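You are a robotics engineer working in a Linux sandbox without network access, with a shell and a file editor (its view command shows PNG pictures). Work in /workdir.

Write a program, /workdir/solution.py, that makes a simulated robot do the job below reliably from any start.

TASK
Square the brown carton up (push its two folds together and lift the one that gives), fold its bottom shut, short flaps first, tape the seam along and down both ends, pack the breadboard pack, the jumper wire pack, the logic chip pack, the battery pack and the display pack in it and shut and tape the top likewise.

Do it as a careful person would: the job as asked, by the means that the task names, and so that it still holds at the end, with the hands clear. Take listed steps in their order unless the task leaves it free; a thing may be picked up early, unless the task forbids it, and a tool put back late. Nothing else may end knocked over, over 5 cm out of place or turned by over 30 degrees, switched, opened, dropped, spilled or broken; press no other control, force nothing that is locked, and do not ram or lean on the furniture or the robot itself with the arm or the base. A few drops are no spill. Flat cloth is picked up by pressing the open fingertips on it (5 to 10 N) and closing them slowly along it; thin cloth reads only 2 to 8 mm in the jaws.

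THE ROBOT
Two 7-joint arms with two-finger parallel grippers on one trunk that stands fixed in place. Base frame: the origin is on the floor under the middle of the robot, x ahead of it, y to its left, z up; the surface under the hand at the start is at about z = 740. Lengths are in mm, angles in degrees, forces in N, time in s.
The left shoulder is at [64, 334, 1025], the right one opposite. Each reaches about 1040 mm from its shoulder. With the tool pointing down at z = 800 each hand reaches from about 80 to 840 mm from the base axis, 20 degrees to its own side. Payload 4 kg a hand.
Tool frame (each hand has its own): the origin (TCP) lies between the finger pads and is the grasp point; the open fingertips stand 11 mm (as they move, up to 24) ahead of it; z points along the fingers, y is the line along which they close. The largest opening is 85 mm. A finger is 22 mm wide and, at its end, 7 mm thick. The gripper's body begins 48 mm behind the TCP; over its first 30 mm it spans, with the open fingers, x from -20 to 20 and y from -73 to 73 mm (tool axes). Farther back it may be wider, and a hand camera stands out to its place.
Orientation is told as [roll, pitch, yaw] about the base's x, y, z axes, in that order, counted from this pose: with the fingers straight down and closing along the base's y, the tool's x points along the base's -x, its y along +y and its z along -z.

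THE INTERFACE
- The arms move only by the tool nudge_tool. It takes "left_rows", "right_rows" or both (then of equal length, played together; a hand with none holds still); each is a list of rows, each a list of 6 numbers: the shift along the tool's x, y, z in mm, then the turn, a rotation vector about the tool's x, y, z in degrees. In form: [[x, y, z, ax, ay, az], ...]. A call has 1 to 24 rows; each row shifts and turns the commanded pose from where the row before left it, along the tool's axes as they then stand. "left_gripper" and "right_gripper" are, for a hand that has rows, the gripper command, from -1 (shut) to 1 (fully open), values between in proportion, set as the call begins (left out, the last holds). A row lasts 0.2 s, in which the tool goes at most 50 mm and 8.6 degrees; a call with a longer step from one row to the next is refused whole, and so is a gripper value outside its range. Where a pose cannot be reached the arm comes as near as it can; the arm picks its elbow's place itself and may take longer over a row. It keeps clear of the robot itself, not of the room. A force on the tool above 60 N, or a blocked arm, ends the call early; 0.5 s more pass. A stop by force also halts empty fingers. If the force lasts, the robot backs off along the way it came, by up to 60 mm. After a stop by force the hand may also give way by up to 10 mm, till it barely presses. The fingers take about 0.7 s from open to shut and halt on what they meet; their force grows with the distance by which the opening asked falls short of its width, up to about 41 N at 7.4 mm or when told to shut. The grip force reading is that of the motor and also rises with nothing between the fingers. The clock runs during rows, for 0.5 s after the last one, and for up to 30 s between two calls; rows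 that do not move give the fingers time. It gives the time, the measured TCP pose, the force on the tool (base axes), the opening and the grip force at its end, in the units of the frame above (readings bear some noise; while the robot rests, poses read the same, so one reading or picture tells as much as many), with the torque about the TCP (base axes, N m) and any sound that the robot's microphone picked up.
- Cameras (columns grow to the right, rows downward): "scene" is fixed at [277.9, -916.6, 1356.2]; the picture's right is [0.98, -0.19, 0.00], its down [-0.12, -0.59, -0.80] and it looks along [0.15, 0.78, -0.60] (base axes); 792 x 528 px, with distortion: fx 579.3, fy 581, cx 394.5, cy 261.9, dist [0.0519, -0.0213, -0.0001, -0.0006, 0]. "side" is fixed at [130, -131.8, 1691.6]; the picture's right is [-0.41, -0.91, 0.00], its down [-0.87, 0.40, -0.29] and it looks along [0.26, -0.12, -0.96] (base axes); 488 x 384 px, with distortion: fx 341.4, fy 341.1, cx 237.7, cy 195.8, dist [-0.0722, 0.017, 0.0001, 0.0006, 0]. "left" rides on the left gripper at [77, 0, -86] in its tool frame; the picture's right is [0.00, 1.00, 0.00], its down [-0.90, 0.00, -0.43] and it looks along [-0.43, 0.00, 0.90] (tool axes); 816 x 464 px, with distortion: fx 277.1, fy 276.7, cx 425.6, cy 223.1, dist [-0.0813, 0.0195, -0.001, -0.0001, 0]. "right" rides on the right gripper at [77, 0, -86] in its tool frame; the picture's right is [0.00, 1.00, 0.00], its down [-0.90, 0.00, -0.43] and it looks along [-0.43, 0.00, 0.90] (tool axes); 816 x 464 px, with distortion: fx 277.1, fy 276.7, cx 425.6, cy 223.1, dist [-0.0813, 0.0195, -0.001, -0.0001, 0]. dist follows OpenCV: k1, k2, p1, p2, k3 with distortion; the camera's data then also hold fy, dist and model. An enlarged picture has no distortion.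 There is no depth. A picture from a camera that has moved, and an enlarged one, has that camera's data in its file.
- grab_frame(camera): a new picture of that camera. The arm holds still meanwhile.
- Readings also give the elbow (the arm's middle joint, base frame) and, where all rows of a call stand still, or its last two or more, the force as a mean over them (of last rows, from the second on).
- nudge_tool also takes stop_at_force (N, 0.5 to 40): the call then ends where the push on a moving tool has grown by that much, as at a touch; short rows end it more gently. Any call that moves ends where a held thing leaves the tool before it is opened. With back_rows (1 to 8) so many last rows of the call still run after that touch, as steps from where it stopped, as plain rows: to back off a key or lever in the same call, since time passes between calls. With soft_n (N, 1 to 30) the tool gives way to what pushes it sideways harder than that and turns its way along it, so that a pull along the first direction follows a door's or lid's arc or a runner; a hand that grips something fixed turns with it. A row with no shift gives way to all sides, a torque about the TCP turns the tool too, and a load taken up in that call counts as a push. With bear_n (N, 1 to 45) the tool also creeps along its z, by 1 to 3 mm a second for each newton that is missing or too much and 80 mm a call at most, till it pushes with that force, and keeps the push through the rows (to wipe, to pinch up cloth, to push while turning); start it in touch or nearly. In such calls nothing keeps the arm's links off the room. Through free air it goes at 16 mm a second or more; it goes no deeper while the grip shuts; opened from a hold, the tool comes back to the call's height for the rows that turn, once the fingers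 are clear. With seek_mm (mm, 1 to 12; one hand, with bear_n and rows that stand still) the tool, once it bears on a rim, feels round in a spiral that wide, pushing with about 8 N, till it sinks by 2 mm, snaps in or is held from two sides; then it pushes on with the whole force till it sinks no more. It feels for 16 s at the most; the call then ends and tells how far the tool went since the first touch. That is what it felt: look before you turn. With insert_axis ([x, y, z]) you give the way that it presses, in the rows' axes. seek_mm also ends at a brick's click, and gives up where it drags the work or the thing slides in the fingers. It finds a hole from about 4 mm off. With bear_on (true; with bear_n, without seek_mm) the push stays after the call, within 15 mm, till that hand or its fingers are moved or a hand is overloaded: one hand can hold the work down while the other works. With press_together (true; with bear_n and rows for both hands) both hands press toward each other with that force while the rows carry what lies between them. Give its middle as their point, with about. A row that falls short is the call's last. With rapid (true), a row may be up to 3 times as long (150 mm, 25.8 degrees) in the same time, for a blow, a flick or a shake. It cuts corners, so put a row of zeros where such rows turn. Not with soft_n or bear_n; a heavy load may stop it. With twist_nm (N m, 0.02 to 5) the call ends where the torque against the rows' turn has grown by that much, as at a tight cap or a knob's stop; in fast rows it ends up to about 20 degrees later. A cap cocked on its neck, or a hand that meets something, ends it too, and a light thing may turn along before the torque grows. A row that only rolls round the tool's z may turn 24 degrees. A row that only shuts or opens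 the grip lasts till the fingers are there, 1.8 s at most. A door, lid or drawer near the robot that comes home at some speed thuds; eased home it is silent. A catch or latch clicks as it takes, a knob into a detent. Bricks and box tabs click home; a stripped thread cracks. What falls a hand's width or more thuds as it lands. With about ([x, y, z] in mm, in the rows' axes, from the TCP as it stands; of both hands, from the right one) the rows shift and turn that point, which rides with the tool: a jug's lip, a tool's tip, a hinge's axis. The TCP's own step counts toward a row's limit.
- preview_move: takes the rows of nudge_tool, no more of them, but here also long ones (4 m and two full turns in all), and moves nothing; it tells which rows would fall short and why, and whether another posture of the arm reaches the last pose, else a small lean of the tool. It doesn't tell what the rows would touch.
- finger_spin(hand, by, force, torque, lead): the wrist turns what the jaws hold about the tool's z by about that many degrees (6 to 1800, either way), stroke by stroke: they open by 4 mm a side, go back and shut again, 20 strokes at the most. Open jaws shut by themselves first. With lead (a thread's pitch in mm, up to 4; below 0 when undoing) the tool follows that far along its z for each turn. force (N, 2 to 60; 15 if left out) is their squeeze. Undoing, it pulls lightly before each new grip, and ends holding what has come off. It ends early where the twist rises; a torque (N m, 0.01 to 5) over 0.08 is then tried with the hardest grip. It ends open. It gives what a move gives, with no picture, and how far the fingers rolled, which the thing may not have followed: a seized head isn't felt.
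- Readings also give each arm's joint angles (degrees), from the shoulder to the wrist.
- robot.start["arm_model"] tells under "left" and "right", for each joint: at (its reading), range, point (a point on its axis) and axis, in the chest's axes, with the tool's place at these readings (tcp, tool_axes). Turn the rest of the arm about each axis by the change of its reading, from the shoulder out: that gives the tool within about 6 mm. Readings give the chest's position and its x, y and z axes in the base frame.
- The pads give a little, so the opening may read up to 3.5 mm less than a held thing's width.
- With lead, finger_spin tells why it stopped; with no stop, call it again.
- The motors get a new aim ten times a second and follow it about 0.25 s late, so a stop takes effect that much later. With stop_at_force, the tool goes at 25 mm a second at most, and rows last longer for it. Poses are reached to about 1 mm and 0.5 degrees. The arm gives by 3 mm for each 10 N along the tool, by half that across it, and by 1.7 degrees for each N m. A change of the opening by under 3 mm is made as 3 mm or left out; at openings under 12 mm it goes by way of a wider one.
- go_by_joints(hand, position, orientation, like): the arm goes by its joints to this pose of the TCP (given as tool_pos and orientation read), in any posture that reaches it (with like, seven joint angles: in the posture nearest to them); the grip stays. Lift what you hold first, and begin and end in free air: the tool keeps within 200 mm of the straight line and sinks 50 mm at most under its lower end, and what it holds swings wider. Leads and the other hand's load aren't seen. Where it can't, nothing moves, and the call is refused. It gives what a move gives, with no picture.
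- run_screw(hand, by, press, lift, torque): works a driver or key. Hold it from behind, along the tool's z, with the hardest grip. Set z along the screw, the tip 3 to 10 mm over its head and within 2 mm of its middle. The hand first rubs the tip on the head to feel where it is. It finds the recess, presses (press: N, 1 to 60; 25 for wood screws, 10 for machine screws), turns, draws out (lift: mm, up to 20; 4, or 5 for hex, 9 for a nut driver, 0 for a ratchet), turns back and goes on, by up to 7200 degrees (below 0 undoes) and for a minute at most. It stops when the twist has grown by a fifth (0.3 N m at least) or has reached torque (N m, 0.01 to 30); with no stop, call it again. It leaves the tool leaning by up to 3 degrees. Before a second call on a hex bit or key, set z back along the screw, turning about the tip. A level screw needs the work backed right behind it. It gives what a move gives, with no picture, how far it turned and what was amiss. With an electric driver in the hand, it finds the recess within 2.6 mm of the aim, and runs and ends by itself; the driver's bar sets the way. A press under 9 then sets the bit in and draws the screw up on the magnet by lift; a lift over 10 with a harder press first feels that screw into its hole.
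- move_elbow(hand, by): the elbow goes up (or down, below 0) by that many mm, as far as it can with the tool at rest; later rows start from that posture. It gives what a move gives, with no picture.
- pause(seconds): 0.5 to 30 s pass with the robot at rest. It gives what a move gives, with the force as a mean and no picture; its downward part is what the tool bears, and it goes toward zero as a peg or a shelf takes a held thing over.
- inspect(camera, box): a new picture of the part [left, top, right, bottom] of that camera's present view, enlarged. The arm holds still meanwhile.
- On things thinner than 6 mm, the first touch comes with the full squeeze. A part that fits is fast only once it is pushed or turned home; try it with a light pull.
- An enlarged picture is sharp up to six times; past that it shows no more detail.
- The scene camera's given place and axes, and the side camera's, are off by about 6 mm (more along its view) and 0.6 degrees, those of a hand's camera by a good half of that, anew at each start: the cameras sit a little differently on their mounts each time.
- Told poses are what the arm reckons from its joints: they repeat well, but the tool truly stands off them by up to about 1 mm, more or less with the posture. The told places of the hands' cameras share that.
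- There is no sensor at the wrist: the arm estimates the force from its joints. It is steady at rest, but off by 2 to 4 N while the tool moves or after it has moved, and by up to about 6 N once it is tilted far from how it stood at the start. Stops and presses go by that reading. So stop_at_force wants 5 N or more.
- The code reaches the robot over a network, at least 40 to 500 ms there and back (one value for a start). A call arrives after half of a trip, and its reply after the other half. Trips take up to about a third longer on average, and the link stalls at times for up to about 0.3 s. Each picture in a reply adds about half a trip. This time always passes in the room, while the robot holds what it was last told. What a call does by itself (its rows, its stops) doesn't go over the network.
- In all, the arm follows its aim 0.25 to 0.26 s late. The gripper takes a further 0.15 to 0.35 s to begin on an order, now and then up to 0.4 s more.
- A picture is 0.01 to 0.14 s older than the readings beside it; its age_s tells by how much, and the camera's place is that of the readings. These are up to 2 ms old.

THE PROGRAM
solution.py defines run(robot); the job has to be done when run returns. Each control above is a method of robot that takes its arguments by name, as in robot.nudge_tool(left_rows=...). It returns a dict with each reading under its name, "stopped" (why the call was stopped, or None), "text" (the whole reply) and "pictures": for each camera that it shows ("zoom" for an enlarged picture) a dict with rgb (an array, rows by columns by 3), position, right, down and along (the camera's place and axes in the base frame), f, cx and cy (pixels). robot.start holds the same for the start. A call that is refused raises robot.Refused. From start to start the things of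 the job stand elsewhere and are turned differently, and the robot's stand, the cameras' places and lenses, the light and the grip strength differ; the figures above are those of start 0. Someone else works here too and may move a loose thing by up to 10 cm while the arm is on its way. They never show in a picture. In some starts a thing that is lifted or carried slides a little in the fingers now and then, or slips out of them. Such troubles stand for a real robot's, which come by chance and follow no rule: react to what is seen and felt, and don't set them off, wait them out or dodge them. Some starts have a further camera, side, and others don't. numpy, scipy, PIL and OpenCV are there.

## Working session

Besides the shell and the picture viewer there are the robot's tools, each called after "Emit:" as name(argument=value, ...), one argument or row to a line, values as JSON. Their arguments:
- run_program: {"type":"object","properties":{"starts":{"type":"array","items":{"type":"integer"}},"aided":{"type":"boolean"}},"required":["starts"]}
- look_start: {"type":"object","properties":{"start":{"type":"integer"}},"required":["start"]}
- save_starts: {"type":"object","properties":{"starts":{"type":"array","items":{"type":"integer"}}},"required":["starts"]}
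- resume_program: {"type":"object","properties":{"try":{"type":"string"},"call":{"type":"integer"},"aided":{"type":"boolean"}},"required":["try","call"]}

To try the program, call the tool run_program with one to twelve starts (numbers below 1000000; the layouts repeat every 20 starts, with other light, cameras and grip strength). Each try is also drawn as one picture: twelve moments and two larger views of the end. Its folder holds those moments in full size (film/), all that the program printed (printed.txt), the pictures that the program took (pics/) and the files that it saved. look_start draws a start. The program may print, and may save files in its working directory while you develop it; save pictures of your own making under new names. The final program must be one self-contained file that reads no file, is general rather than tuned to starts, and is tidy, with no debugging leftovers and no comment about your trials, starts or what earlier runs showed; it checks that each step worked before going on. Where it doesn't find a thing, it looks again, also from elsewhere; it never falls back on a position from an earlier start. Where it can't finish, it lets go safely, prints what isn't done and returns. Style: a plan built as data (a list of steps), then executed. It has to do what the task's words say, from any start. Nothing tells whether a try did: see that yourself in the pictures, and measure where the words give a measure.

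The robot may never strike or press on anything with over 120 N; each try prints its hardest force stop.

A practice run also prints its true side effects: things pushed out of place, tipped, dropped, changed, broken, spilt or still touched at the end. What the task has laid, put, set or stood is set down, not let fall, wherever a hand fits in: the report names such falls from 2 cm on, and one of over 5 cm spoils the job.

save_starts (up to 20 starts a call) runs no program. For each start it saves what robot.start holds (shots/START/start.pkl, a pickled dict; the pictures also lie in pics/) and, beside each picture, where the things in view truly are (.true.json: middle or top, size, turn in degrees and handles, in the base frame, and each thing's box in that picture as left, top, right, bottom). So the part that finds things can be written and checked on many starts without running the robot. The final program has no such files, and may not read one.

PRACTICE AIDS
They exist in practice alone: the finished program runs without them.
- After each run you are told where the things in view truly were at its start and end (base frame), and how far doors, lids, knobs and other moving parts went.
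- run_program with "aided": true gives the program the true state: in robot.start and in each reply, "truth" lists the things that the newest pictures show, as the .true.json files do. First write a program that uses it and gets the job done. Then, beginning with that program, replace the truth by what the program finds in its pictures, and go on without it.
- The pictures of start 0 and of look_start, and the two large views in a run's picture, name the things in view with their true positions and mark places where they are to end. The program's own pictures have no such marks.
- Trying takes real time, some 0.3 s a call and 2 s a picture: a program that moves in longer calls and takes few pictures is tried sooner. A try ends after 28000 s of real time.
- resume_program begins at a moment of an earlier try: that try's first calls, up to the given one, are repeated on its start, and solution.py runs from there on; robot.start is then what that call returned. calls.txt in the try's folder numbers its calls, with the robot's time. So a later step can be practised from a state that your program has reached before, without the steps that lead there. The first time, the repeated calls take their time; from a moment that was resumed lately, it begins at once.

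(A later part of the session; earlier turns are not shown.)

```bash
cd /workdir && cat src/a_base.py src/b_model.py
```

```text
"""Square a flat carton, tape its bottom shut, pack five packs in it and tape its top shut.

Lengths are in mm, angles in degrees, forces in N. Poses are 4x4 matrices in the base frame.
"""
import re
from collections import namedtuple
from contextlib import suppress

import cv2
import numpy as np
from scipy.optimize import least_squares
from scipy.spatial.transform import Rotation

TABLE = 740.0
HANDS = ('left', 'right')
SIDE = {'left': 1, 'right': -1}
SHOULDER = {'left': np.array([64., 334., 1025.]), 'right': np.array([64., -334., 1025.])}
UPPER_ARM, FOREARM = 421.0, 314.5
WRIST = 310.0       # from the grasp point back to the wrist
FINGER = 11.0       # half the width of a finger
OPEN = 85.0
CAMERA_AT = np.array([77., 0., -86.])
HAND = np.array([(x, side * y, z) for x, y, z in ((105, 20, -100), (85, 50, -150), (20, 75, -65), (-20, 75, -65), (-56, 20, -100))
                 for side in (-1, 1)])      # the outline of a hand with its camera


class Trouble(Exception):
    """A step did not go as it should."""


class OutOfReach(Trouble):
    """An arm fell short of a pose."""


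class Dropped(Trouble):
    """A held thing has left the fingers."""


# ---------------------------------------------------------------- geometry

inv = np.linalg.inv
norm = np.linalg.norm
UP = np.array([0, 0, 1.])
DOWN = np.diag([-1., 1., -1.])


def cos(a):
    return np.cos(np.radians(a))


def sin(a):
    return np.sin(np.radians(a))


def wrap(a, period=360):
    return (a + period / 2) % period - period / 2


def heading(v):
    return float(np.degrees(np.arctan2(v[1], v[0])))


def Rx(a):
    return np.array([[1, 0, 0], [0, cos(a), -sin(a)], [0, sin(a), cos(a)]])


def Ry(a):
    return np.array([[cos(a), 0, sin(a)], [0, 1, 0], [-sin(a), 0, cos(a)]])


def Rz(a):
    return np.array([[cos(a), -sin(a), 0], [sin(a), cos(a), 0], [0, 0, 1]])


def T(position=(0, 0, 0), rotation=None):
    pose = np.eye(4)
    pose[:3, 3] = position
    if rotation is not None:
        pose[:3, :3] = rotation
    return pose


def at(frame, points):
    """Points given in a frame, in that frame's parent."""
    return np.asarray(points, float) @ frame[:3, :3].T + frame[:3, 3]


def raised(pose, height):
    return T([0, 0, height]) @ pose


def step_between(a, b):
    """The shift and the turn from pose a to pose b, in a's axes."""
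    d = inv(a) @ b
    return np.r_[d[:3, 3], Rotation.from_matrix(d[:3, :3]).as_rotvec(degrees=True)]


def swing(lean, toward):
    return Rz(toward) @ Ry(lean) @ Rz(-toward)


def attitude(facing, lean=0., toward=0.):
    """Tool axes with the camera on the side `facing` and the wrist leaning toward `toward`."""
    return swing(lean, toward) @ Rz(facing + 180) @ DOWN


def lean_and_facing(pose):
    """The inverse of attitude(), with the lean as a vector."""
    up = -pose[:3, 2]
    lean, toward = np.degrees(np.arccos(np.clip(up[2], -1, 1))), heading(up)
    return lean * np.array([cos(toward), sin(toward)]), heading(swing(lean, toward).T @ pose[:3, 0])


def tip_ahead(opening):
    """How far the fingertips stand ahead of the grasp point."""
    return 11 + 57.15 * (np.sqrt(1 - (opening / 114.3 - 0.087) ** 2) - 0.754)


def tips_at(point, axes, opening):
    """The pose that has the middle of the fingertips at a point."""
    return T(np.asarray(point, float) - axes[:, 2] * tip_ahead(opening), axes)


def touching(point, normal, axes, opening):
    """The pose whose foremost fingertip edge lies at a point of a surface with this normal."""
    normal = np.asarray(normal, float)
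    shift = sum(axes[:, i] * half * np.tanh(6 * axes[:, i] @ normal)
                for i, half in ((0, FINGER), (1, opening / 2 + 7)))
    return tips_at(np.asarray(point, float) + shift, axes, opening)


def posture(hand, pose, swing=0.):
    """The joint angles for a pose: elbow up and wrist bent forward, or elbow swung out and forearm least twisted."""
    side, reach = SIDE[hand], at(pose, [0, 0, -WRIST]) - SHOULDER[hand]
    bend = np.degrees(np.arccos(np.clip((reach @ reach - UPPER_ARM ** 2 - FOREARM ** 2) / (2 * UPPER_ARM * FOREARM), -1, 1)))
    pitch = heading([reach[2], norm(reach[:2])]) - heading([UPPER_ARM + FOREARM * cos(bend), FOREARM * sin(bend)])
    upper = Rotation.from_rotvec(-side * swing * reach / norm(reach), degrees=True).as_matrix() @ Rz(heading(reach)) @ Ry(pitch)
    shoulder = Rotation.from_matrix(upper).as_euler('ZYZ', degrees=True) if swing else [heading(reach), pitch, 0]
    wrist = Rotation.from_matrix((upper @ Ry(bend)).T @ pose[:3, :3] @ Rz(180)).as_euler('ZYZ', degrees=True)
    if swing and abs(wrist[0]) > 90:
        wrist = wrap(wrist * [1, -1, 1] + [180, 0, 180])
    return np.r_[shoulder, bend, wrist] * [-side, 1, side, 1, side, 1, side]


# ---------------------------------------------------------------- the arms

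class Arms:
    """Moves the hands through lists of poses and keeps the newest readings."""

    def __init__(self, robot):
        self.robot = robot
        self.now = robot.start
        self.aimed = {}                         # the commanded poses
        self.facing = {}                        # their facing, counted on past a full turn
        self.bearing = {}                       # poses with which a hand keeps pressing
        self.holding = {h: 0 for h in HANDS}    # the width of what a hand holds
        self.sounds = []
        for hand in HANDS:
            self.take_stock(hand)

    def call(self, name, **args):
        try:
            reply = getattr(self.robot, name)(**args)
        except self.robot.Refused as refusal:
            raise Trouble('%s was refused: %s' % (name, refusal))
        if 'left_tool_pos' in reply:
            self.now = reply
        self.sounds += re.findall(r'heard: (.*)', reply['text'])
        dev.called(self, name, reply)  #dev
        return reply

    def pose(self, hand):
        turn = Rotation.from_euler('xyz', self.now[hand + '_orientation'], degrees=True)
        return T(self.now[hand + '_tool_pos'], turn.as_matrix() @ DOWN)

    def force(self, hand): #dev
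        return np.array(self.now[hand + '_wrist_force'], float) #dev
 #dev
    def opening(self, hand):
        return self.now[hand + '_opening']

    def give(self, hand):
        """How far the hand is pushed off its commanded place."""
        return self.pose(hand)[:3, 3] - self.aimed[hand][:3, 3]

    def is_near(self, hand, pose, shift=20, turn=5):
        step = step_between(self.aimed[hand], pose)
        return norm(step[:3]) < shift and norm(step[3:]) < turn

    def outward(self, hand, pose):
        return heading(pose[:3, 3] - SHOULDER[hand])

    def take_stock(self, hand):
        """Read the pose, and from the last joint how far the wrist is wound."""
        self.aimed[hand] = pose = self.pose(hand)
        wound = self.outward(hand, pose) - SIDE[hand] * self.now[hand + '_joint angles'][6]
        self.facing[hand] = wound + wrap(lean_and_facing(pose)[1] - wound)

    def knots(self, hand, poses):
        """Position, lean and facing of each pose, rolling the way that the wrist can."""
        knots, last = [], self.facing[hand]
        for pose in poses:
            lean, facing = lean_and_facing(pose)
            middle = last if abs(wrap(facing - last)) < 30 else self.outward(hand, pose)
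            last = middle + wrap(facing - middle)
            knots.append(np.r_[pose[:3, 3], lean, last])
        return knots

    @staticmethod
    def pose_of(knot):
        return T(knot[:3], attitude(knot[5], norm(knot[3:5]), heading(knot[3:5])))

    def level_way(self, hand, goal):
        """Poses on the way to a goal that differs from the hand's pose by a shift and a turn about the upright."""
        first, last = self.knots(hand, [self.aimed[hand], goal])
        count = int(abs(last[5] - first[5]) / 23) + 1
        return [T(knot[:3], Rz(knot[5] - last[5]) @ goal[:3, :3]) for knot in np.linspace(first, last, count + 1)[1:]]

    def divide(self, goals, step, turn):
        """Cut the hands' ways into rows of equal number."""
        count = max(len(poses) for poses in goals.values())
        knots = {h: self.knots(h, [self.aimed[h]] + p + p[-1:] * (count - len(p))) for h, p in goals.items()}
        ways = {h: k[:1] for h, k in knots.items()}
        for i in range(count):
            rows = 1
            while True:
                parts = {h: np.linspace(k[i], k[i + 1], rows + 1) for h, k in knots.items()}
                need = max(max(norm(p[1, :3] - p[0, :3]) / step, abs(p[1, 5] - p[0, 5]) / 20,
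                               max(norm(step_between(self.pose_of(a), self.pose_of(b))[3:])
                                   for a, b in zip(p, p[1:])) / turn) for p in parts.values())
                if need <= 1.001:
                    break
                rows = max(rows + 1, int(rows * need))
            for hand, part in parts.items():
                ways[hand] += list(part[1:])
        return ways

    def move(self, left=None, right=None, lw=None, rw=None, step=45., turn=8., wait=0, **options):
        """Go through poses with either hand or both; lw and rw are openings, set at the outset.

        Returns True if a touch that was asked for ended the move.
        """
        goals, openings = {}, {'left': lw, 'right': rw}
        for hand, poses in (('left', left), ('right', right)):
            if poses is not None:
                self.bearing.pop(hand, None)
                goals[hand] = list(poses) if isinstance(poses, list) else [poses]
            elif hand in self.bearing or openings[hand] is not None:
                goals[hand] = [self.bearing.get(hand, self.aimed[hand])]
        ways = {h: way + way[-1:] * wait for h, way in self.divide(goals, step, turn).items()}
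        grips = {h + '_gripper': float(np.clip(w / 42.5 - 1, -1, 1)) for h, w in openings.items() if w is not None}
        done, total = 0, len(next(iter(ways.values()))) - 1
        while done < total:
            end = min(total, done + 24)
            rows = {}
            for hand, way in ways.items():
                poses = [self.pose_of(knot) for knot in way[done:end + 1]]
                rows[hand + '_rows'] = [step_between(a, b).tolist() for a, b in zip(poses, poses[1:])]
                self.aimed[hand], self.facing[hand] = poses[-1], way[end][5]
            reply = self.call('nudge_tool', **rows, **grips, **options)
            short = 'out of reach' in reply['text']
            if reply['stopped'] or short:
                for hand in HANDS if reply['stopped'] else ways:
                    self.take_stock(hand)
            self.check_holds()
            if short:
                raise OutOfReach('a pose was out of reach')
            if reply['stopped'] and 'left the tool' in reply['text']:
                row = min(total, done + int(re.search(r'stopped in row (\d+)', reply['text']).group(1)))
                rest = {h: [self.pose_of(k) for k in way[row:]] for h, way in ways.items() if h not in self.bearing}
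                return self.move(**rest, lw=lw, rw=rw, step=max(step, 20.), turn=8.3, **options)
            if reply['stopped'] and 'as was asked' in reply['text']:
                return True
            if reply['stopped']:
                raise Trouble('the arm was stopped: %s' % reply['stopped'])
            done, grips = end, {}
        return False

    def move_one(self, hand, poses=None, opening=None, **options):
        return self.move(**{hand: poses, hand[0] + 'w': opening}, **options)

    def check_holds(self):
        for hand, width in self.holding.items():
            if width and self.opening(hand) < width / 2:
                self.holding[hand] = 0
                raise Dropped('the %s hand lost what it held' % hand)

    def keep_pressing(self, hand):
        self.bearing[hand] = self.aimed[hand]

    def fly(self, hand, pose, swing=0.):
        """Go to a pose by the joints, with the elbow swung out by this angle."""
        angles = Rotation.from_matrix(pose[:3, :3] @ DOWN).as_euler('xyz', degrees=True)
        self.call('go_by_joints', hand=hand, position=pose[:3, 3].tolist(), orientation=angles.tolist(),
                  like=posture(hand, pose, swing).tolist())
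        self.take_stock(hand)

    def go(self, **goals):
        """Move through free air; an arm that has got twisted rises first and then goes by the joints."""
        for hand in HANDS:
            joints, goal = self.now[hand + '_joint angles'], goals.get(hand)
            twisted = abs(joints[0]) > 130 or joints[1] < 3 or abs(joints[2]) > 60 or abs(joints[4]) > 120 or joints[5] < 0
            if goal is not None and twisted:
                rise = goal[2, 3] - self.aimed[hand][2, 3]
                if rise > 20:
                    with suppress(OutOfReach):
                        self.move_one(hand, raised(self.aimed[hand], rise))
                self.fly(hand, goal)
        self.move(**goals)

    def pause(self, seconds):
        self.call('pause', seconds=seconds)

    def picture(self, camera):
        return self.call('grab_frame', camera=camera)['pictures'][camera]


# ---------------------------------------------------------------- the things

LENGTH, WIDTH = 107.0, 76.5         # from the carton's middle to the middle of its end and long walls
CARD = 1.8                          # half the thickness of the card
FLAP = 75.0
FLAP_SHARES = 0.95, 0.94            # how much of its wall's width a long and a short flap have
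LONG_HINGE, SHORT_HINGE = 46.0, 42.0
LID = LONG_HINGE + CARD             # from the carton's middle to the outside of its shut flaps
FLAT = -87.0                        # the skew of the flat carton
ROLLER = 12.0                       # radius of the tape gun's roller
ROLLER_AT = np.array([141.5, -51., 0.])
HANDLE_AT = np.array([-45., -19.3, 0.])
NOSE_AT = np.array([150., -51., -29.])
HUB, HUB_AT = 36.7, np.array([35.5, 8.7, 24.5])      # radius and middle of the red disc in the roll
GUN_SIZE = np.array([307., 125., 58.])      # as it lies on its side
GUN_LEAN = 32                       # how far back the hand leans when it takes the gun for taping
TAB = 45.0                          # how far the tape runs down each end
TRAY = np.array([290., 180., 12.])
TRAY_FLOOR = TABLE + 4
LABEL, LABEL_AT = 24.2, 4.5         # the length of the white label on a pack, and how far it is off the middle

Pack = namedtuple('Pack', 'size hues stack')
PACKS = {'breadboard pack': Pack((86, 56, 18), (200, 236), 0),
         'jumper wire pack': Pack((76, 44, 28), (14, 34), 1),
         'logic chip pack': Pack((62, 42, 24), (95, 150), 1),
         'battery pack': Pack((66, 50, 26), (38, 64), 0),
         'display pack': Pack((52, 40, 22), (-15, 13), 0)}


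def box(pose, size):
    """The corners of a box's six faces."""
    square = np.array([(-1, -1), (1, -1), (1, 1), (-1, 1)])
    faces = [np.roll(np.c_[np.full(4, side), square], axis, 1) for axis in range(3) for side in (-1, 1)]
    return at(pose, np.array(faces) * size / 2)


def distance_to(pose, size, points):
    """How far, on the table, the nearest of the points lies from a box."""
    beyond = abs(at(inv(pose), points)[..., :2]) - np.array(size[:2]) / 2
    return (norm(np.maximum(beyond, 0), axis=-1) + np.minimum(beyond.max(-1), 0)).min()


class Carton(namedtuple('Carton', 'frame skew flaps under', defaults=(0., np.zeros(4), np.zeros(4)))):
    """The carton. Its frame has x across, y along the seam and z toward the end being worked on.

    skew: how far it is out of square; flaps: how far those of that end are folded in, the long ones
    (left, right) and then the short ones (near, far); under: those of the other end.
    """

    def top(self):
        """The frame of the upper flaps' outside, once they are shut."""
        return self.frame @ T([0, 0, LID])

    def ground(self):
        """The frame of the wall on which it lies, with y toward the left fold."""
        return T(np.r_[at(self.frame, [0, -75 * sin(self.skew), 0])[:2], TABLE], Rz(heading(self.frame[:3, 1]) - 90))

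    def faces(self):
        """The corners of both faces of the four walls and the eight flaps, in the carton's frame."""
        across, along = np.array([cos(self.skew), sin(self.skew), 0]), np.array([0, 1., 0])
        middle = np.array([-WIDTH * across, WIDTH * across, -LENGTH * along, LENGTH * along])
        half = np.array([LENGTH * along] * 2 + [WIDTH * across] * 2)
        out = np.array([[-1, 0, 0], [1, 0, 0], [across[1], -across[0], 0], [-across[1], across[0], 0]])
        hinge = np.outer([LONG_HINGE] * 2 + [SHORT_HINGE] * 2, UP)
        panels = [(middle - hinge, half, 2 * hinge, out)]
        for sign, folds in ((1, self.flaps[:, None]), (-1, self.under[:, None])):
            panels.append((middle + sign * hinge, half * np.repeat(FLAP_SHARES, 2)[:, None],
                           FLAP * (sign * UP * cos(folds) - out * sin(folds)), out * cos(folds) + sign * UP * sin(folds)))
        root, half, reach, normal = (np.concatenate(part) for part in zip(*panels))
        corners = np.stack([root - half, root + half, root + half + reach, root - half + reach], 1)
        return np.concatenate([corners + side * CARD * normal[:, None] for side in (-1, 1)])

    def corners(self):
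        return at(self.frame, self.faces())

    def highest(self):
        return self.corners()[..., 2].max()

    def rest_height(self, axes):
        """The height of the middle when the carton, turned like this, touches the table."""
        return TABLE - (self.faces() @ axes[2]).min()

    def moved_to(self, frame):
        """The carton in another pose; turned upside down, its other end is the one being worked on."""
        if frame[2, 2] < -0.9:
            return Carton(frame @ T(rotation=Rx(180)), -self.skew, self.under, self.flaps)
        return self._replace(frame=frame)

    def folded(self, left, right, short):
        return self._replace(flaps=np.array([left, right, short, short], float))

    def varied(self, numbers):
        """The carton shifted in x and y, turned, skewed and with its flaps folded further by these numbers."""
        skew = self.skew + numbers[3]
        rise = WIDTH * (cos(skew) - cos(self.skew)) * abs(self.frame[2, 0])
        frame = T(self.frame[:3, 3] + [numbers[0], numbers[1], rise], Rz(numbers[2]) @ self.frame[:3, :3])
        return Carton(frame, skew, self.flaps + numbers[4:], self.under)


def lying_carton(ground, skew):
    """The carton as it lies on a long wall, with its bottom toward the robot."""
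    return Carton(ground @ T([0, 75 * sin(skew), CARD + WIDTH * cos(skew)], Ry(-90)), skew)


def gun_grip(lean):
    """The tool's pose in the gun's frame (x to the nose, z up as it lies) when it takes the handle."""
    return T(HANDLE_AT, attitude(0, lean, 180))


def grip_lean(grip):
    return norm(lean_and_facing(grip)[0])


def nodded(point, angle):
    """A turn of the lying gun, nose down, about one of its points."""
    return T(point, Ry(angle)) @ T(-point)


def gun_upright(u, z, lean, tilt=0.):
    """The gun's pose in the frame of the carton's top, with its roller at (0, u, z), leaning along the seam and across."""
    return T([0, u, z], Ry(-tilt) @ Rx(-lean) @ Ry(90)) @ T(-ROLLER_AT)
```

```bash
cd /workdir && cat src/c_view.py src/c_eyes.py src/c_real.py
```

```text
# ---------------------------------------------------------------- pictures

class View:
    """A picture with its camera, whose pose is the one told unless a better one is given."""

    def __init__(self, picture, pose=None):
        self.rgb = picture['rgb']
        axes = np.stack([picture['right'], picture['down'], picture['along']], 1)
        self.pose = T(picture['position'], Rotation.from_matrix(axes).as_matrix()) if pose is None else pose
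        self.lens = np.array([[picture['f'], 0, picture['cx']], [0, picture.get('fy', picture['f']), picture['cy']],
                              [0, 0, 1.]])
        self.dist = np.array(picture.get('dist', np.zeros(5)), float)
        self.size = np.array(self.rgb.shape[1::-1])
        self.smooth = cv2.GaussianBlur(self.rgb.astype(np.float32), (0, 0), 0.8)
        self.clear = np.ones(self.rgb.shape[:2], np.uint8)

    def hide_fingers(self, tool, opening):
        """Mark the part of the picture that the hand itself fills."""
        half, tip = opening / 2, tip_ahead(opening)
        for side in (-1, 1):
            parts = ([(x, y, z) for x in (-12, 12) for y, z in ((half - 1, tip + 1), (half + 9, tip + 1),
                                                                (half - 1, tip - 42), (half + 15, tip - 30))],
                     [(x, y, z) for x in (-20, 20) for y, z in ((half - 1, tip - 41), (half + 16, tip - 41),
                                                                (half / 2 - 5, -51), (76, -68))],
                     [(20, y, z) for y in (0, 30) for z in (-50, -60)])
            for part in parts:
                hull = cv2.convexHull(self.pixels(at(tool, np.multiply(part, [1, side, 1]))).astype(np.int32))
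                cv2.fillConvexPoly(self.clear, hull, 0)
        self.clear = np.minimum.accumulate(self.clear, 0)

    def pixels(self, points):
        local = at(inv(self.pose), np.reshape(points, (-1, 3)))
        x, y = local[:, :2].T / np.maximum(local[:, 2], 1)
        k1, k2, p1, p2, k3 = self.dist
        r = np.minimum(x * x + y * y, 5)
        gain = 1 + r * (k1 + r * (k2 + r * k3))
        bent = np.stack([x * gain + 2 * p1 * x * y + p2 * (r + 2 * x * x),
                         y * gain + 2 * p2 * x * y + p1 * (r + 2 * y * y)], 1)
        return bent * np.diag(self.lens)[:2] + self.lens[:2, 2]

    def rays(self, pixels):
        flat = cv2.undistortPointsIter(np.reshape(pixels, (-1, 1, 2)).astype(float), self.lens, self.dist,
                                       None, None, (3, 20, 1e-6)).reshape(-1, 2)
        return np.c_[flat, np.ones(len(flat))] @ self.pose[:3, :3].T

    def on_level(self, pixels, height):
        """Where the pixels' rays meet a level plane."""
        rays = self.rays(pixels)
        return self.pose[:3, 3] + rays * (height - self.pose[2, 3]) / np.minimum(rays[:, 2:], -1e-3)

    def inside(self, pixels, margin=3):
        """Which pixels lie in the picture and clear of the hand."""
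        column, row = np.moveaxis(np.clip(pixels, 0, self.size - 1).astype(int), -1, 0)
        return ((pixels >= margin) & (pixels < self.size - margin)).all(-1) & (self.clear[row, column] > 0)

    def from_above(self, middle, reach, grain):
        """The level plane through a point as seen from straight above: colours, what is seen, and places."""
        steps = np.arange(-reach, reach + 1e-6, grain)
        places = np.stack(np.meshgrid(middle[0] + steps, middle[1] + steps, middle[2], indexing='ij'), -1)[:, :, 0]
        pixels = self.pixels(places).reshape(len(steps), len(steps), 2)
        return self.sample(self.smooth, pixels), self.inside(pixels, 1), places

    def sample(self, image, pixels):
        pixels = np.asarray(pixels, np.float32)
        return cv2.remap(image, pixels[..., 0], pixels[..., 1], cv2.INTER_LINEAR, borderMode=cv2.BORDER_REPLICATE)

    def edges(self, image, points, beyond, reach):
        """Where the image falls most steeply on the way from each point toward its partner in `beyond`.

        Returns the pixels found, the directions of search and the steepness there.
        """
        start = self.pixels(points)
        way = self.pixels(beyond) - start
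        way /= np.maximum(norm(way, axis=1, keepdims=True), 1e-9)
        steps = np.arange(-reach - 1, reach + 1.01, 0.5)
        profile = self.sample(image, start[:, None] + way[:, None] * steps[:, None])
        fall = profile[:, :-2] - profile[:, 2:]
        best, rows = fall[:, 1:-1].argmax(1) + 1, np.arange(len(start))
        before, peak, after = (fall[rows, best + k] for k in (-1, 0, 1))
        between = np.clip((after - before) / np.maximum(2 * (2 * peak - before - after), 1e-9), -1, 1)
        found = start + way * (steps[best + 1] + 0.5 * between)[:, None]
        return found, way, np.where(self.inside(found) & self.inside(start), peak, -1)


def fit_outline(view, image, outline, start, reaches, least, spread, expected=None):
    """Fit the numbers of a model so that its outline lies on the image's falling edges.

    outline(numbers) gives points on the edges and points just beyond them; spread tells how far each
    number may lie from the one expected. Returns the numbers and the share of the outline that fits.
    """
    numbers = np.array(start, float)
    expected = numbers if expected is None else expected
    for reach in reaches:
        found, way, steepness = view.edges(image, *outline(numbers), reach)
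        seen = steepness > least

        def misses(trial):
            off = ((view.pixels(outline(trial)[0]) - found) * way).sum(1)
            return np.r_[off[seen], (trial - expected) / spread]

        result = least_squares(misses, numbers, loss='cauchy', f_scale=max(0.4, reach / 8), max_nfev=25)
        numbers = result.x
    return numbers, (abs(result.fun[:seen.sum()]) < 1.2).sum() / max((steepness != -1).sum(), len(seen) / 2)


def line(a, b, out, count):
    """Points along an edge, and points just beyond it."""
    points = np.linspace(a, b, count)
    return points, points + 0.3 * np.asarray(out, float)


def joined(lines):
    return tuple(np.concatenate(part) for part in zip(*lines))


def find_mount(picture, tool):
    """A hand camera's pose in the tool's frame, from the light strips on the sides of the open fingers."""
    view = View(picture)
    light = view.smooth.sum(2)

    def outline(shift):
        lines = []
        for side in (-1, 1):
            inner, outer = side * 44.25, side * 49.5
            lines += [line([FINGER, inner, -24], [FINGER, inner, 4], [0, -side, 0], 20),
                      line([FINGER, outer, -25], [FINGER, outer, -14], [0, side, 0], 10),
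                      line([FINGER, inner + 1.2 * side, -26.5], [FINGER, outer - 1.2 * side, -26.5], [0, 0, -1], 14)]
        return [at(tool, points + shift) for points in joined(lines)]

    grid = np.mgrid[-12:12.1:1.5, -12:12.1:1.5, -15:15.1:1.5].reshape(3, -1).T
    points, beyond = outline(np.zeros(3))
    points = points + (grid @ tool[:3, :3].T)[:, None]
    inner, outer = (view.sample(light, view.pixels(points + sign * 5 * (beyond - outline(np.zeros(3))[0]))
                                .reshape(len(grid), -1, 2)) for sign in (-1, 1))
    best = np.clip(np.log((inner + 20) / (outer + 20)), -1, 0.5).mean(1).argmax()
    shift, share = fit_outline(view, light, outline, grid[best], (6, 5, 4, 3, 2), 0.02 * np.median(inner[best]), 10)
    return T(-shift) @ inv(tool) @ view.pose, share


def colours(image):
    """Hue, saturation and value."""
    return np.moveaxis(cv2.cvtColor(image / 255, cv2.COLOR_RGB2HSV), 2, 0)


def tinted(image, hues, least):
    hue, saturation, value = colours(image)
    return ((hue - hues[0]) % 360 < hues[1] - hues[0]) & (saturation > least) & (value > 0.07)


def mat_mask(image):
    return tinted(image, (95, 175), 0.15)


def open_mat(view):
    """The wide stretches of the mat in a picture, without small things of its colour."""
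    mat = cv2.morphologyEx(mat_mask(view.smooth).astype(np.uint8), cv2.MORPH_OPEN, np.ones((2, 2), np.uint8))
    labels = cv2.connectedComponents(mat)[1]
    return (mat > 0) & (np.bincount(labels.ravel()) > 1500)[labels]


def card_mask(view):
    red, green, blue = np.moveaxis(view.smooth, 2, 0)
    return (red > 1.14 * green) & (red > 1.55 * blue) & (red > 15)


def red_patches(view):
    """The outlines of the red patches in a picture, the largest first."""
    mask = tinted(view.smooth, (-20, 17), 0.25) & (view.smooth[..., 0] > 30) & (view.clear > 0)
    mask = cv2.morphologyEx(mask.astype(np.uint8), cv2.MORPH_OPEN, np.ones((3, 3), np.uint8))
    patches = cv2.findContours(mask, cv2.RETR_EXTERNAL, cv2.CHAIN_APPROX_NONE)[0]
    return sorted((p[:, 0].astype(float) for p in patches if cv2.contourArea(p) > 60), key=len, reverse=True)


def dark_ring(view, patch):
    """The middle of the dark line round a patch."""
    rim = patch[view.inside(patch, 7)][::2]
    out = rim - patch.mean(0)
    out /= norm(out, axis=1, keepdims=True)
    steps = np.arange(-4, 5.01, 0.25)
    darkest = view.sample(view.smooth[..., 0], rim[:, None] + out[:, None] * steps[:, None]).argmin(1)
    return (rim + out * steps[darkest, None])[(darkest > 2) & (darkest < len(steps) - 3)]


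def off_hub(view, ring, gun):
    """How far the ring's pixels lie from the hub's rim, with the gun at this pose."""
    into = inv(gun @ T(HUB_AT))
    rays, eye = view.rays(ring) @ into[:3, :3].T, at(into, view.pose[:3, 3])
    return norm(eye[:2] - rays[:, :2] * eye[2] / rays[:, 2:], axis=1) - HUB


def gun_on_table(view):
    """The pose of the gun as it lies, from its red hub and handle."""
    level = TABLE + GUN_SIZE[2] / 2
    patches = red_patches(view)[:8]
    for patch in patches:
        middle = view.on_level(patch, level + HUB_AT[2])[:, :2]
        if not 1.6 * HUB < np.ptp(middle, axis=0).max() < 2.4 * HUB:
            continue
        ring = dark_ring(view, patch)
        if len(ring) < 15:
            continue
        fit = least_squares(lambda xy: off_hub(view, ring, T(np.r_[xy - HUB_AT[:2], level])), middle.mean(0),
                            loss='soft_l1', f_scale=0.5)
        if np.percentile(abs(fit.fun), 70) > 1.8:
            continue
        for other in patches:
            centre, size, _ = cv2.minAreaRect(view.on_level(other, level)[:, :2].astype(np.float32))
            ahead = fit.x - centre
            if other is not patch and 60 < max(size) < 160 and min(size) < 50 and 85 < norm(ahead) < 160:
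                axes = Rz(heading(ahead) - np.degrees(np.arcsin((HUB_AT[1] - HANDLE_AT[1]) / norm(ahead))))
                return T(np.r_[fit.x - (axes @ HUB_AT)[:2], level], axes)
    return None


def gun_in_hand(view, tool, grip):
    """The tool's pose in the gun's frame, from the hub as the holding hand's camera sees it."""
    def slid(numbers):
        return T(HANDLE_AT + numbers[:3], Ry(numbers[3]) @ Rx(numbers[4])) @ T(-HANDLE_AT)

    gun, steady = tool @ inv(grip), np.array([0.01, 0.05, 0.02, 0.01, 0.05])
    expected = view.pixels(at(gun, HUB_AT))[0]
    for patch in red_patches(view)[:3]:
        if norm(patch.mean(0) - expected) < 110 and np.ptp(patch[:, 0]) > 110:
            ring = dark_ring(view, patch)
            if len(ring) > 50:
                fit = least_squares(lambda numbers: np.r_[off_hub(view, ring, gun @ slid(numbers)), numbers * steady],
                                    np.zeros(5), loss='soft_l1', f_scale=0.2)
                if np.percentile(abs(fit.fun), 70) < 0.4 and (abs(fit.x) < [25, 6, 25, 18, 8]).all():
                    return inv(slid(fit.x * [1, 1, 1, 1, 0])) @ grip
    return None


def along_edges(corners, count):
    """Points on the edges of four-cornered faces, and the edges' directions there."""
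    ways = np.roll(corners, -1, 1) - corners
    shares = (np.arange(count)[:, None] + 0.5) / count
    return corners[:, :, None] + ways[:, :, None] * shares, np.repeat(ways[:, :, None], count, 2)


def silhouette(view, corners, scale):
    """A picture, at this scale, of where these faces are seen."""
    image = np.zeros((view.size[::-1] * scale).astype(int), np.uint8)
    rims = np.linspace(corners, np.roll(corners, -1, 1), 4, endpoint=False, axis=2)
    for rim in view.pixels(rims).reshape(len(corners), -1, 2):
        cv2.fillPoly(image, [np.round(((np.clip(rim, -999, 1999) + 0.5) * scale - 0.5) * 16).astype(np.int32)], 1, shift=4)
    return image


def place_roughly(view, mask, corners_at, height, yaws, reach):
    """The shift and the turn at which a model covers most of a mask and least of what lies round it."""
    scale, numbers = 0.25, np.zeros(3)
    small = cv2.resize(((mask - 0.4) * view.clear).astype(np.float32), None, fx=scale, fy=scale, interpolation=cv2.INTER_AREA)
    for reach, turns in ((reach, yaws), (30, (-6, -3, 0, 3, 6)), (10, (-2, 0, 2))):
        middle = np.r_[corners_at(numbers)[..., :2].mean((0, 1)), height]
        pixel = view.pixels(middle)[0]
        pad = int(reach * scale * view.lens[0, 0] / norm(middle - view.pose[:3, 3])) + 1
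        wide, tried = np.pad(small, pad), []
        for turn in turns:
            inner = silhouette(view, corners_at(numbers + [0, 0, turn]), scale)
            shape = 2. * inner - cv2.dilate(inner, np.ones((7, 7), np.uint8))
            _, score, _, where = cv2.minMaxLoc(cv2.matchTemplate(wide, shape.astype(np.float32), cv2.TM_CCORR))
            tried.append((score - 0.2 * abs(numbers[2] + turn), turn, where))
        _, turn, where = max(tried)
        numbers += np.r_[(view.on_level(pixel + (np.array(where) - pad) / scale, height)[0] - middle)[:2], turn]
    return numbers


def fit_silhouette(view, image, corners_at, start, spread, reaches, least):
    """Fit a model's numbers so that its silhouette lies on the image's falling edges."""
    numbers = np.array(start, float)
    for reach in reaches:
        corners = corners_at(numbers)
        points, ways = (part.reshape(-1, 3) for part in along_edges(corners, 20))
        rays, pixels = points - view.pose[:3, 3], view.pixels(points)
        out = np.cross(ways, rays)
        out *= (norm(rays, axis=1) / np.maximum(norm(out, axis=1), 1e-9) / view.lens[0, 0])[:, None]
        covered = silhouette(view, corners, 2)
        left, right = (view.sample(covered, 2 * np.array([view.pixels(points + side * k * out) for k in (1, 2.5)]) + 0.5)
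                       for side in (1, -1))
        rim = np.flatnonzero((abs(left.sum(0, int) - right.sum(0, int)) == 2) & view.inside(pixels))
        rim = rim[np.unique(pixels[rim] // 4, axis=0, return_index=True)[1]]
        if len(rim) < 20:
            return numbers, 0.
        beyond = (out * np.where(left[0], -1, 1)[:, None])[rim]

        def outline(trial):
            found = along_edges(corners_at(trial), 20)[0].reshape(-1, 3)[rim]
            return found, found + beyond

        numbers, share = fit_outline(view, image, outline, numbers, (reach,), least, spread, start)
    dev_rim[0] = outline(numbers)[0]  #dev
    return numbers, share


def carton_in(view, guess, reach=130, yaws=range(-30, 31, 6)):
    """The carton as the picture shows it, the share of its outline that fits, and how well it covers the card."""
    mask = card_mask(view)
    red, green, blue = np.moveaxis(view.smooth, 2, 0)
    warmth = 2 * red - green - blue
    rough = place_roughly(view, mask, lambda numbers: guess.varied(np.r_[numbers, np.zeros(5)]).corners(),
                          (guess.highest() + guess.frame[2, 3]) / 2, yaws, reach)
    skew = 10 if guess.frame[2, 0] > 0.9 and guess.skew > -80 else 0.7 if guess.frame[2, 2] > 0.9 else 0.05
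    spread = np.r_[30, 30, 10, skew, np.where(abs(guess.flaps - 45) < 38, 2, 0.1)]
    least = 0.1 * np.median(warmth[mask]) if mask.any() else 5
    fits = [fit_silhouette(view, warmth, lambda numbers: guess.varied(numbers).corners(), start, spread, (10, 6, 4, 3), least)
            for start in (np.r_[rough, np.zeros(5)], np.zeros(8))]
    numbers, share = max(fits, key=lambda fit: fit[1])
    found = guess.varied(numbers)
    inner = silhouette(view, found.corners(), 1)
    near = (cv2.dilate(inner, np.ones((31, 31), np.uint8)) & view.clear) > 0
    return found, share, (mask & near & (inner > 0)).sum() / max(((mask | (inner > 0)) & near).sum(), 1)


def table_edges(views):
    """The x of the mat's front edge and the y of its right edge."""
    fronts, rights = [], []
    for view in views:
        image, seen, places = view.from_above([500, -450, TABLE], 500, 4)
        mat = cv2.morphologyEx((mat_mask(image) & seen).astype(np.uint8), cv2.MORPH_OPEN, np.ones((3, 3), np.uint8)) > 0
        for edges, axis in ((fronts, 0), (rights, 1)):
            for cells, lit, where in zip(*(np.moveaxis(part, axis, 1) for part in (mat, seen, places))):
                first = cells.argmax()
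                if cells.sum() > 15 and first > 5 and lit[first - 5]:
                    edges.append(where[first, axis])
    return [np.percentile(edges, 20) if len(edges) > 10 else None for edges in (fronts, rights)]


def tray_in(view, front):
    """The pose of the black tray."""
    image, seen, places = view.from_above([front + 250, 60, TABLE + 8], 330, 2)
    _, saturation, value = colours(image)
    mat = np.median(value[mat_mask(image) & seen]) if (mat_mask(image) & seen).any() else 0.5
    dark = seen & (places[..., 0] > front - 8) & (value < 0.75 * mat) & ~tinted(image, (90, 250), 0.17) & (saturation < 0.45)
    dark = cv2.morphologyEx(dark.astype(np.uint8), cv2.MORPH_OPEN, np.ones((2, 2), np.uint8))
    for patch in cv2.findContours(dark, cv2.RETR_EXTERNAL, cv2.CHAIN_APPROX_SIMPLE)[0]:
        centre, size, turn = cv2.minAreaRect(places[patch[:, 0, 1], patch[:, 0, 0], :2].astype(np.float32))
        if (abs(np.sort(size)[::-1] - TRAY[:2]) < 30).all():
            return T([*centre, TABLE + TRAY[2] / 2], Rz(turn + 90 * (size[1] > size[0])))
    return None


def pack_in(view, pack, near, reach):
    """The pose of a pack that lies level near a point: roughly by its colours, then by the edges of its top and label."""
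    length, width, height = pack.size
    image, seen, places = view.from_above(near + UP * height / 2, reach + 60, 2)
    _, saturation, value = colours(image)
    signal = seen * (tinted(image, pack.hues, 0.36).astype(np.float32) - ((saturation < 0.3) & (value > 0.45)))
    cells, tried = np.moveaxis(np.mgrid[-60:61:2, -60:61:2], 0, 2), []
    for yaw in range(0, 360, 6):
        x, y = np.moveaxis(cells @ Rz(yaw)[:2, :2], 2, 0)
        inside = (abs(x) < length / 2) & (abs(y) < width / 2)
        label = (abs(x - LABEL_AT) < LABEL / 2) & (abs(y) < width / 2 - 3)
        barcode = (abs(x + length / 2 - 9) < 4) & (abs(y) < width / 2 - 8)
        ring = (abs(x) < length / 2 + 7) & (abs(y) < width / 2 + 7) & ~inside
        pattern = sum(weight * part / part.sum() for weight, part in (
            (0.7, inside & ~label & ~barcode), (-0.4, label), (-0.1, barcode), (-0.3, ring)))
        score = cv2.matchTemplate(signal, pattern.astype(np.float32), cv2.TM_CCORR)
        tried.append((score.max(), yaw, np.unravel_index(score.argmax(), score.shape)))
    score, yaw, (row, column) = max(tried)
    dev_rim[1:] = [score]  #dev

    def lying(numbers):
        return T([*numbers[:2], near[2]], Rz(numbers[2]))

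    faces = np.array([box(T(), pack.size)[-1], box(T([LABEL_AT, 0, 0]), (LABEL, width - 7, height))[-1, ::-1]])
    points, ways = (part.reshape(-1, 3) for part in along_edges(faces, 14))
    beyond = points + 0.3 * np.cross(ways, UP) / norm(ways, axis=1, keepdims=True)
    grain = view.lens[0, 0] / norm(near - view.pose[:3, 3])
    numbers, share = fit_outline(view, np.ptp(view.smooth, axis=2), lambda trial: at(lying(trial), [points, beyond]),
                                 [*places[row + 30, column + 30, :2], yaw], (int(2 + 3 * grain), 4, 3), 4, 10)
    dev_rim[0], dev_rim[2:] = at(lying(numbers), points), [share]  #dev
    return lying(numbers) if min(score, share) > 0.45 else None


def tape_share(view, top, end):
    """How much of the seam (end 0), or of the first stretch down an end (1 or -1), differs from the bare card beside it."""
    if end:
        line_of_tape = np.linspace([0, end * (LENGTH + CARD), -10], [0, end * (LENGTH + CARD), -36], 10)
    else:
        line_of_tape = np.linspace([0, -98, 0], [0, 98, 0], 50)

    def strip(offsets):
        points = at(top, line_of_tape[:, None] + np.outer(offsets, [1, 0, 0]))
        return np.median(colours(view.sample(view.smooth, view.pixels(points).reshape(len(points), -1, 2)))[1:], 2)

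    bare = strip([-56, -50, -44, 44, 50, 56])
    differs = [abs(np.log((strip(side * np.array([6, 9, 12])) + 0.02) / (bare + 0.02))).sum(0) for side in (-1, 1)]
    dev_rim[1:] = [np.percentile(differs, [5, 25, 50, 75])]  #dev
    return (np.min(differs, 0) > 0.12).mean()


dev_rim = [0]  #dev
class Eyes:
    """Takes pictures and finds the things in them."""

    def __init__(self, arms):
        self.arms = arms
        self.fitted = {hand: [] for hand in HANDS}      # each fit of a hand camera's place, and how well it fitted
        self.mounts = {}
        for hand in HANDS:
            if arms.now['t'] > 1: continue  #dev
            self.calibrate(hand, arms.now['pictures'][hand])
        self.scene = None       # the fixed camera's view when the carton was last measured
        self.looked = None      # and the time of it

    def calibrate(self, hand, picture):
        """Improve the camera's place on the hand by a picture of the open fingers."""
        self.fitted[hand].append(find_mount(picture, self.arms.pose(hand)))
        poses, shares = zip(*self.fitted[hand])
        place = np.average([pose[:3, 3] for pose in poses], 0, np.power(shares, 8) + 1e-9)
        self.mounts[hand] = T(place, poses[-1][:3, :3])

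    def view(self, hand):
        picture = self.arms.picture(hand)
        if self.arms.opening(hand) > OPEN - 1 and len(self.fitted[hand]) < 5:
            self.calibrate(hand, picture)
        view = View(picture, self.arms.pose(hand) @ self.mounts[hand])
        view.hide_fingers(self.arms.pose(hand), self.arms.opening(hand))
        return view

    def survey(self):
        """The table's front and right edges, the tray, the flat carton and the gun; None for what isn't found."""
        left, right = self.view('left'), self.view('right')
        front, side = table_edges([left, right])
        carton, share, _ = carton_in(left, lying_carton(T([450, -195, TABLE]), FLAT), 250, range(-48, 49, 6))
        dev.seen('survey', (front, side, share, [m[1] for h in HANDS for m in self.fitted[h]]))  #dev
        return front, side, front and tray_in(left, front), carton if share > 0.5 else None, gun_on_table(right)

    def carton(self, hand, guesses):
        """The carton by the model that fits best, or None. The first model has the benefit of the doubt."""
        view = self.view(hand)
        fits = [carton_in(view, guess) for guess in guesses]
        best = int(np.argmax([share + 3 * cover + 0.12 * (number == 0) for number, (_, share, cover) in enumerate(fits)]))
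        found, share, cover = fits[best]
        dev.seen('carton', (guesses, fits, best))  #dev
        if share < 0.45 or cover < 0.7:
            return None
        self.scene = View(self.arms.picture('scene'))
        self.looked = self.arms.now['t']
        return found

    def just_looked(self):
        return self.looked == self.arms.now['t']

    def carton_has_moved(self, carton):
        """Whether the fixed camera now sees the mat where it saw the carton."""
        view = View(self.arms.picture('scene'))
        card = (silhouette(view, carton.corners(), 1) > 0) & card_mask(self.scene)
        bared = card & open_mat(view)
        if self.arms.holding['left']:
            bared &= silhouette(view, box(self.arms.pose('left'), np.full(3, 110)), 1) == 0
        count = cv2.morphologyEx(bared.astype(np.uint8), cv2.MORPH_OPEN, np.ones((2, 2), np.uint8)).sum()
        dev.seen('moved', count)  #dev
        return count > max(150, 0.025 * card.sum())

    def tape(self, top, end):
        share = tape_share(self.view('left'), top, end)
        dev.seen('tape', (top, end, share))  #dev
        return share > (0.75 if end else 0.93)

    def gun(self, near):
        found = gun_on_table(self.view('right'))
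        dev.seen('gun', found)  #dev
        return found if found is not None and norm(found[:3, 3] - near[:3, 3]) < 350 else None

    def grip(self, grip):
        """How the right hand holds the gun by now; None if that is far from how it did."""
        found = gun_in_hand(self.view('right'), self.arms.pose('right'), grip)
        dev.seen('grip', (grip, found))  #dev
        return found

    def pack(self, name, near, reach, tray=None):
        """A pack near a point: at that height, or, with the tray given, in the tray or on the mat beside it."""
        view, pack = self.view('left'), PACKS[name]
        found = pack_in(view, pack, near if tray is None else np.r_[near[:2], TRAY_FLOOR + pack.size[2] / 2], reach)
        if found is not None and tray is not None and distance_to(tray, TRAY, found[:3, 3]) > 0:
            found = pack_in(view, pack, np.r_[found[:2, 3], TABLE + pack.size[2] / 2], 20)
        dev.seen('pack', (name, near, found))  #dev
        return found
```

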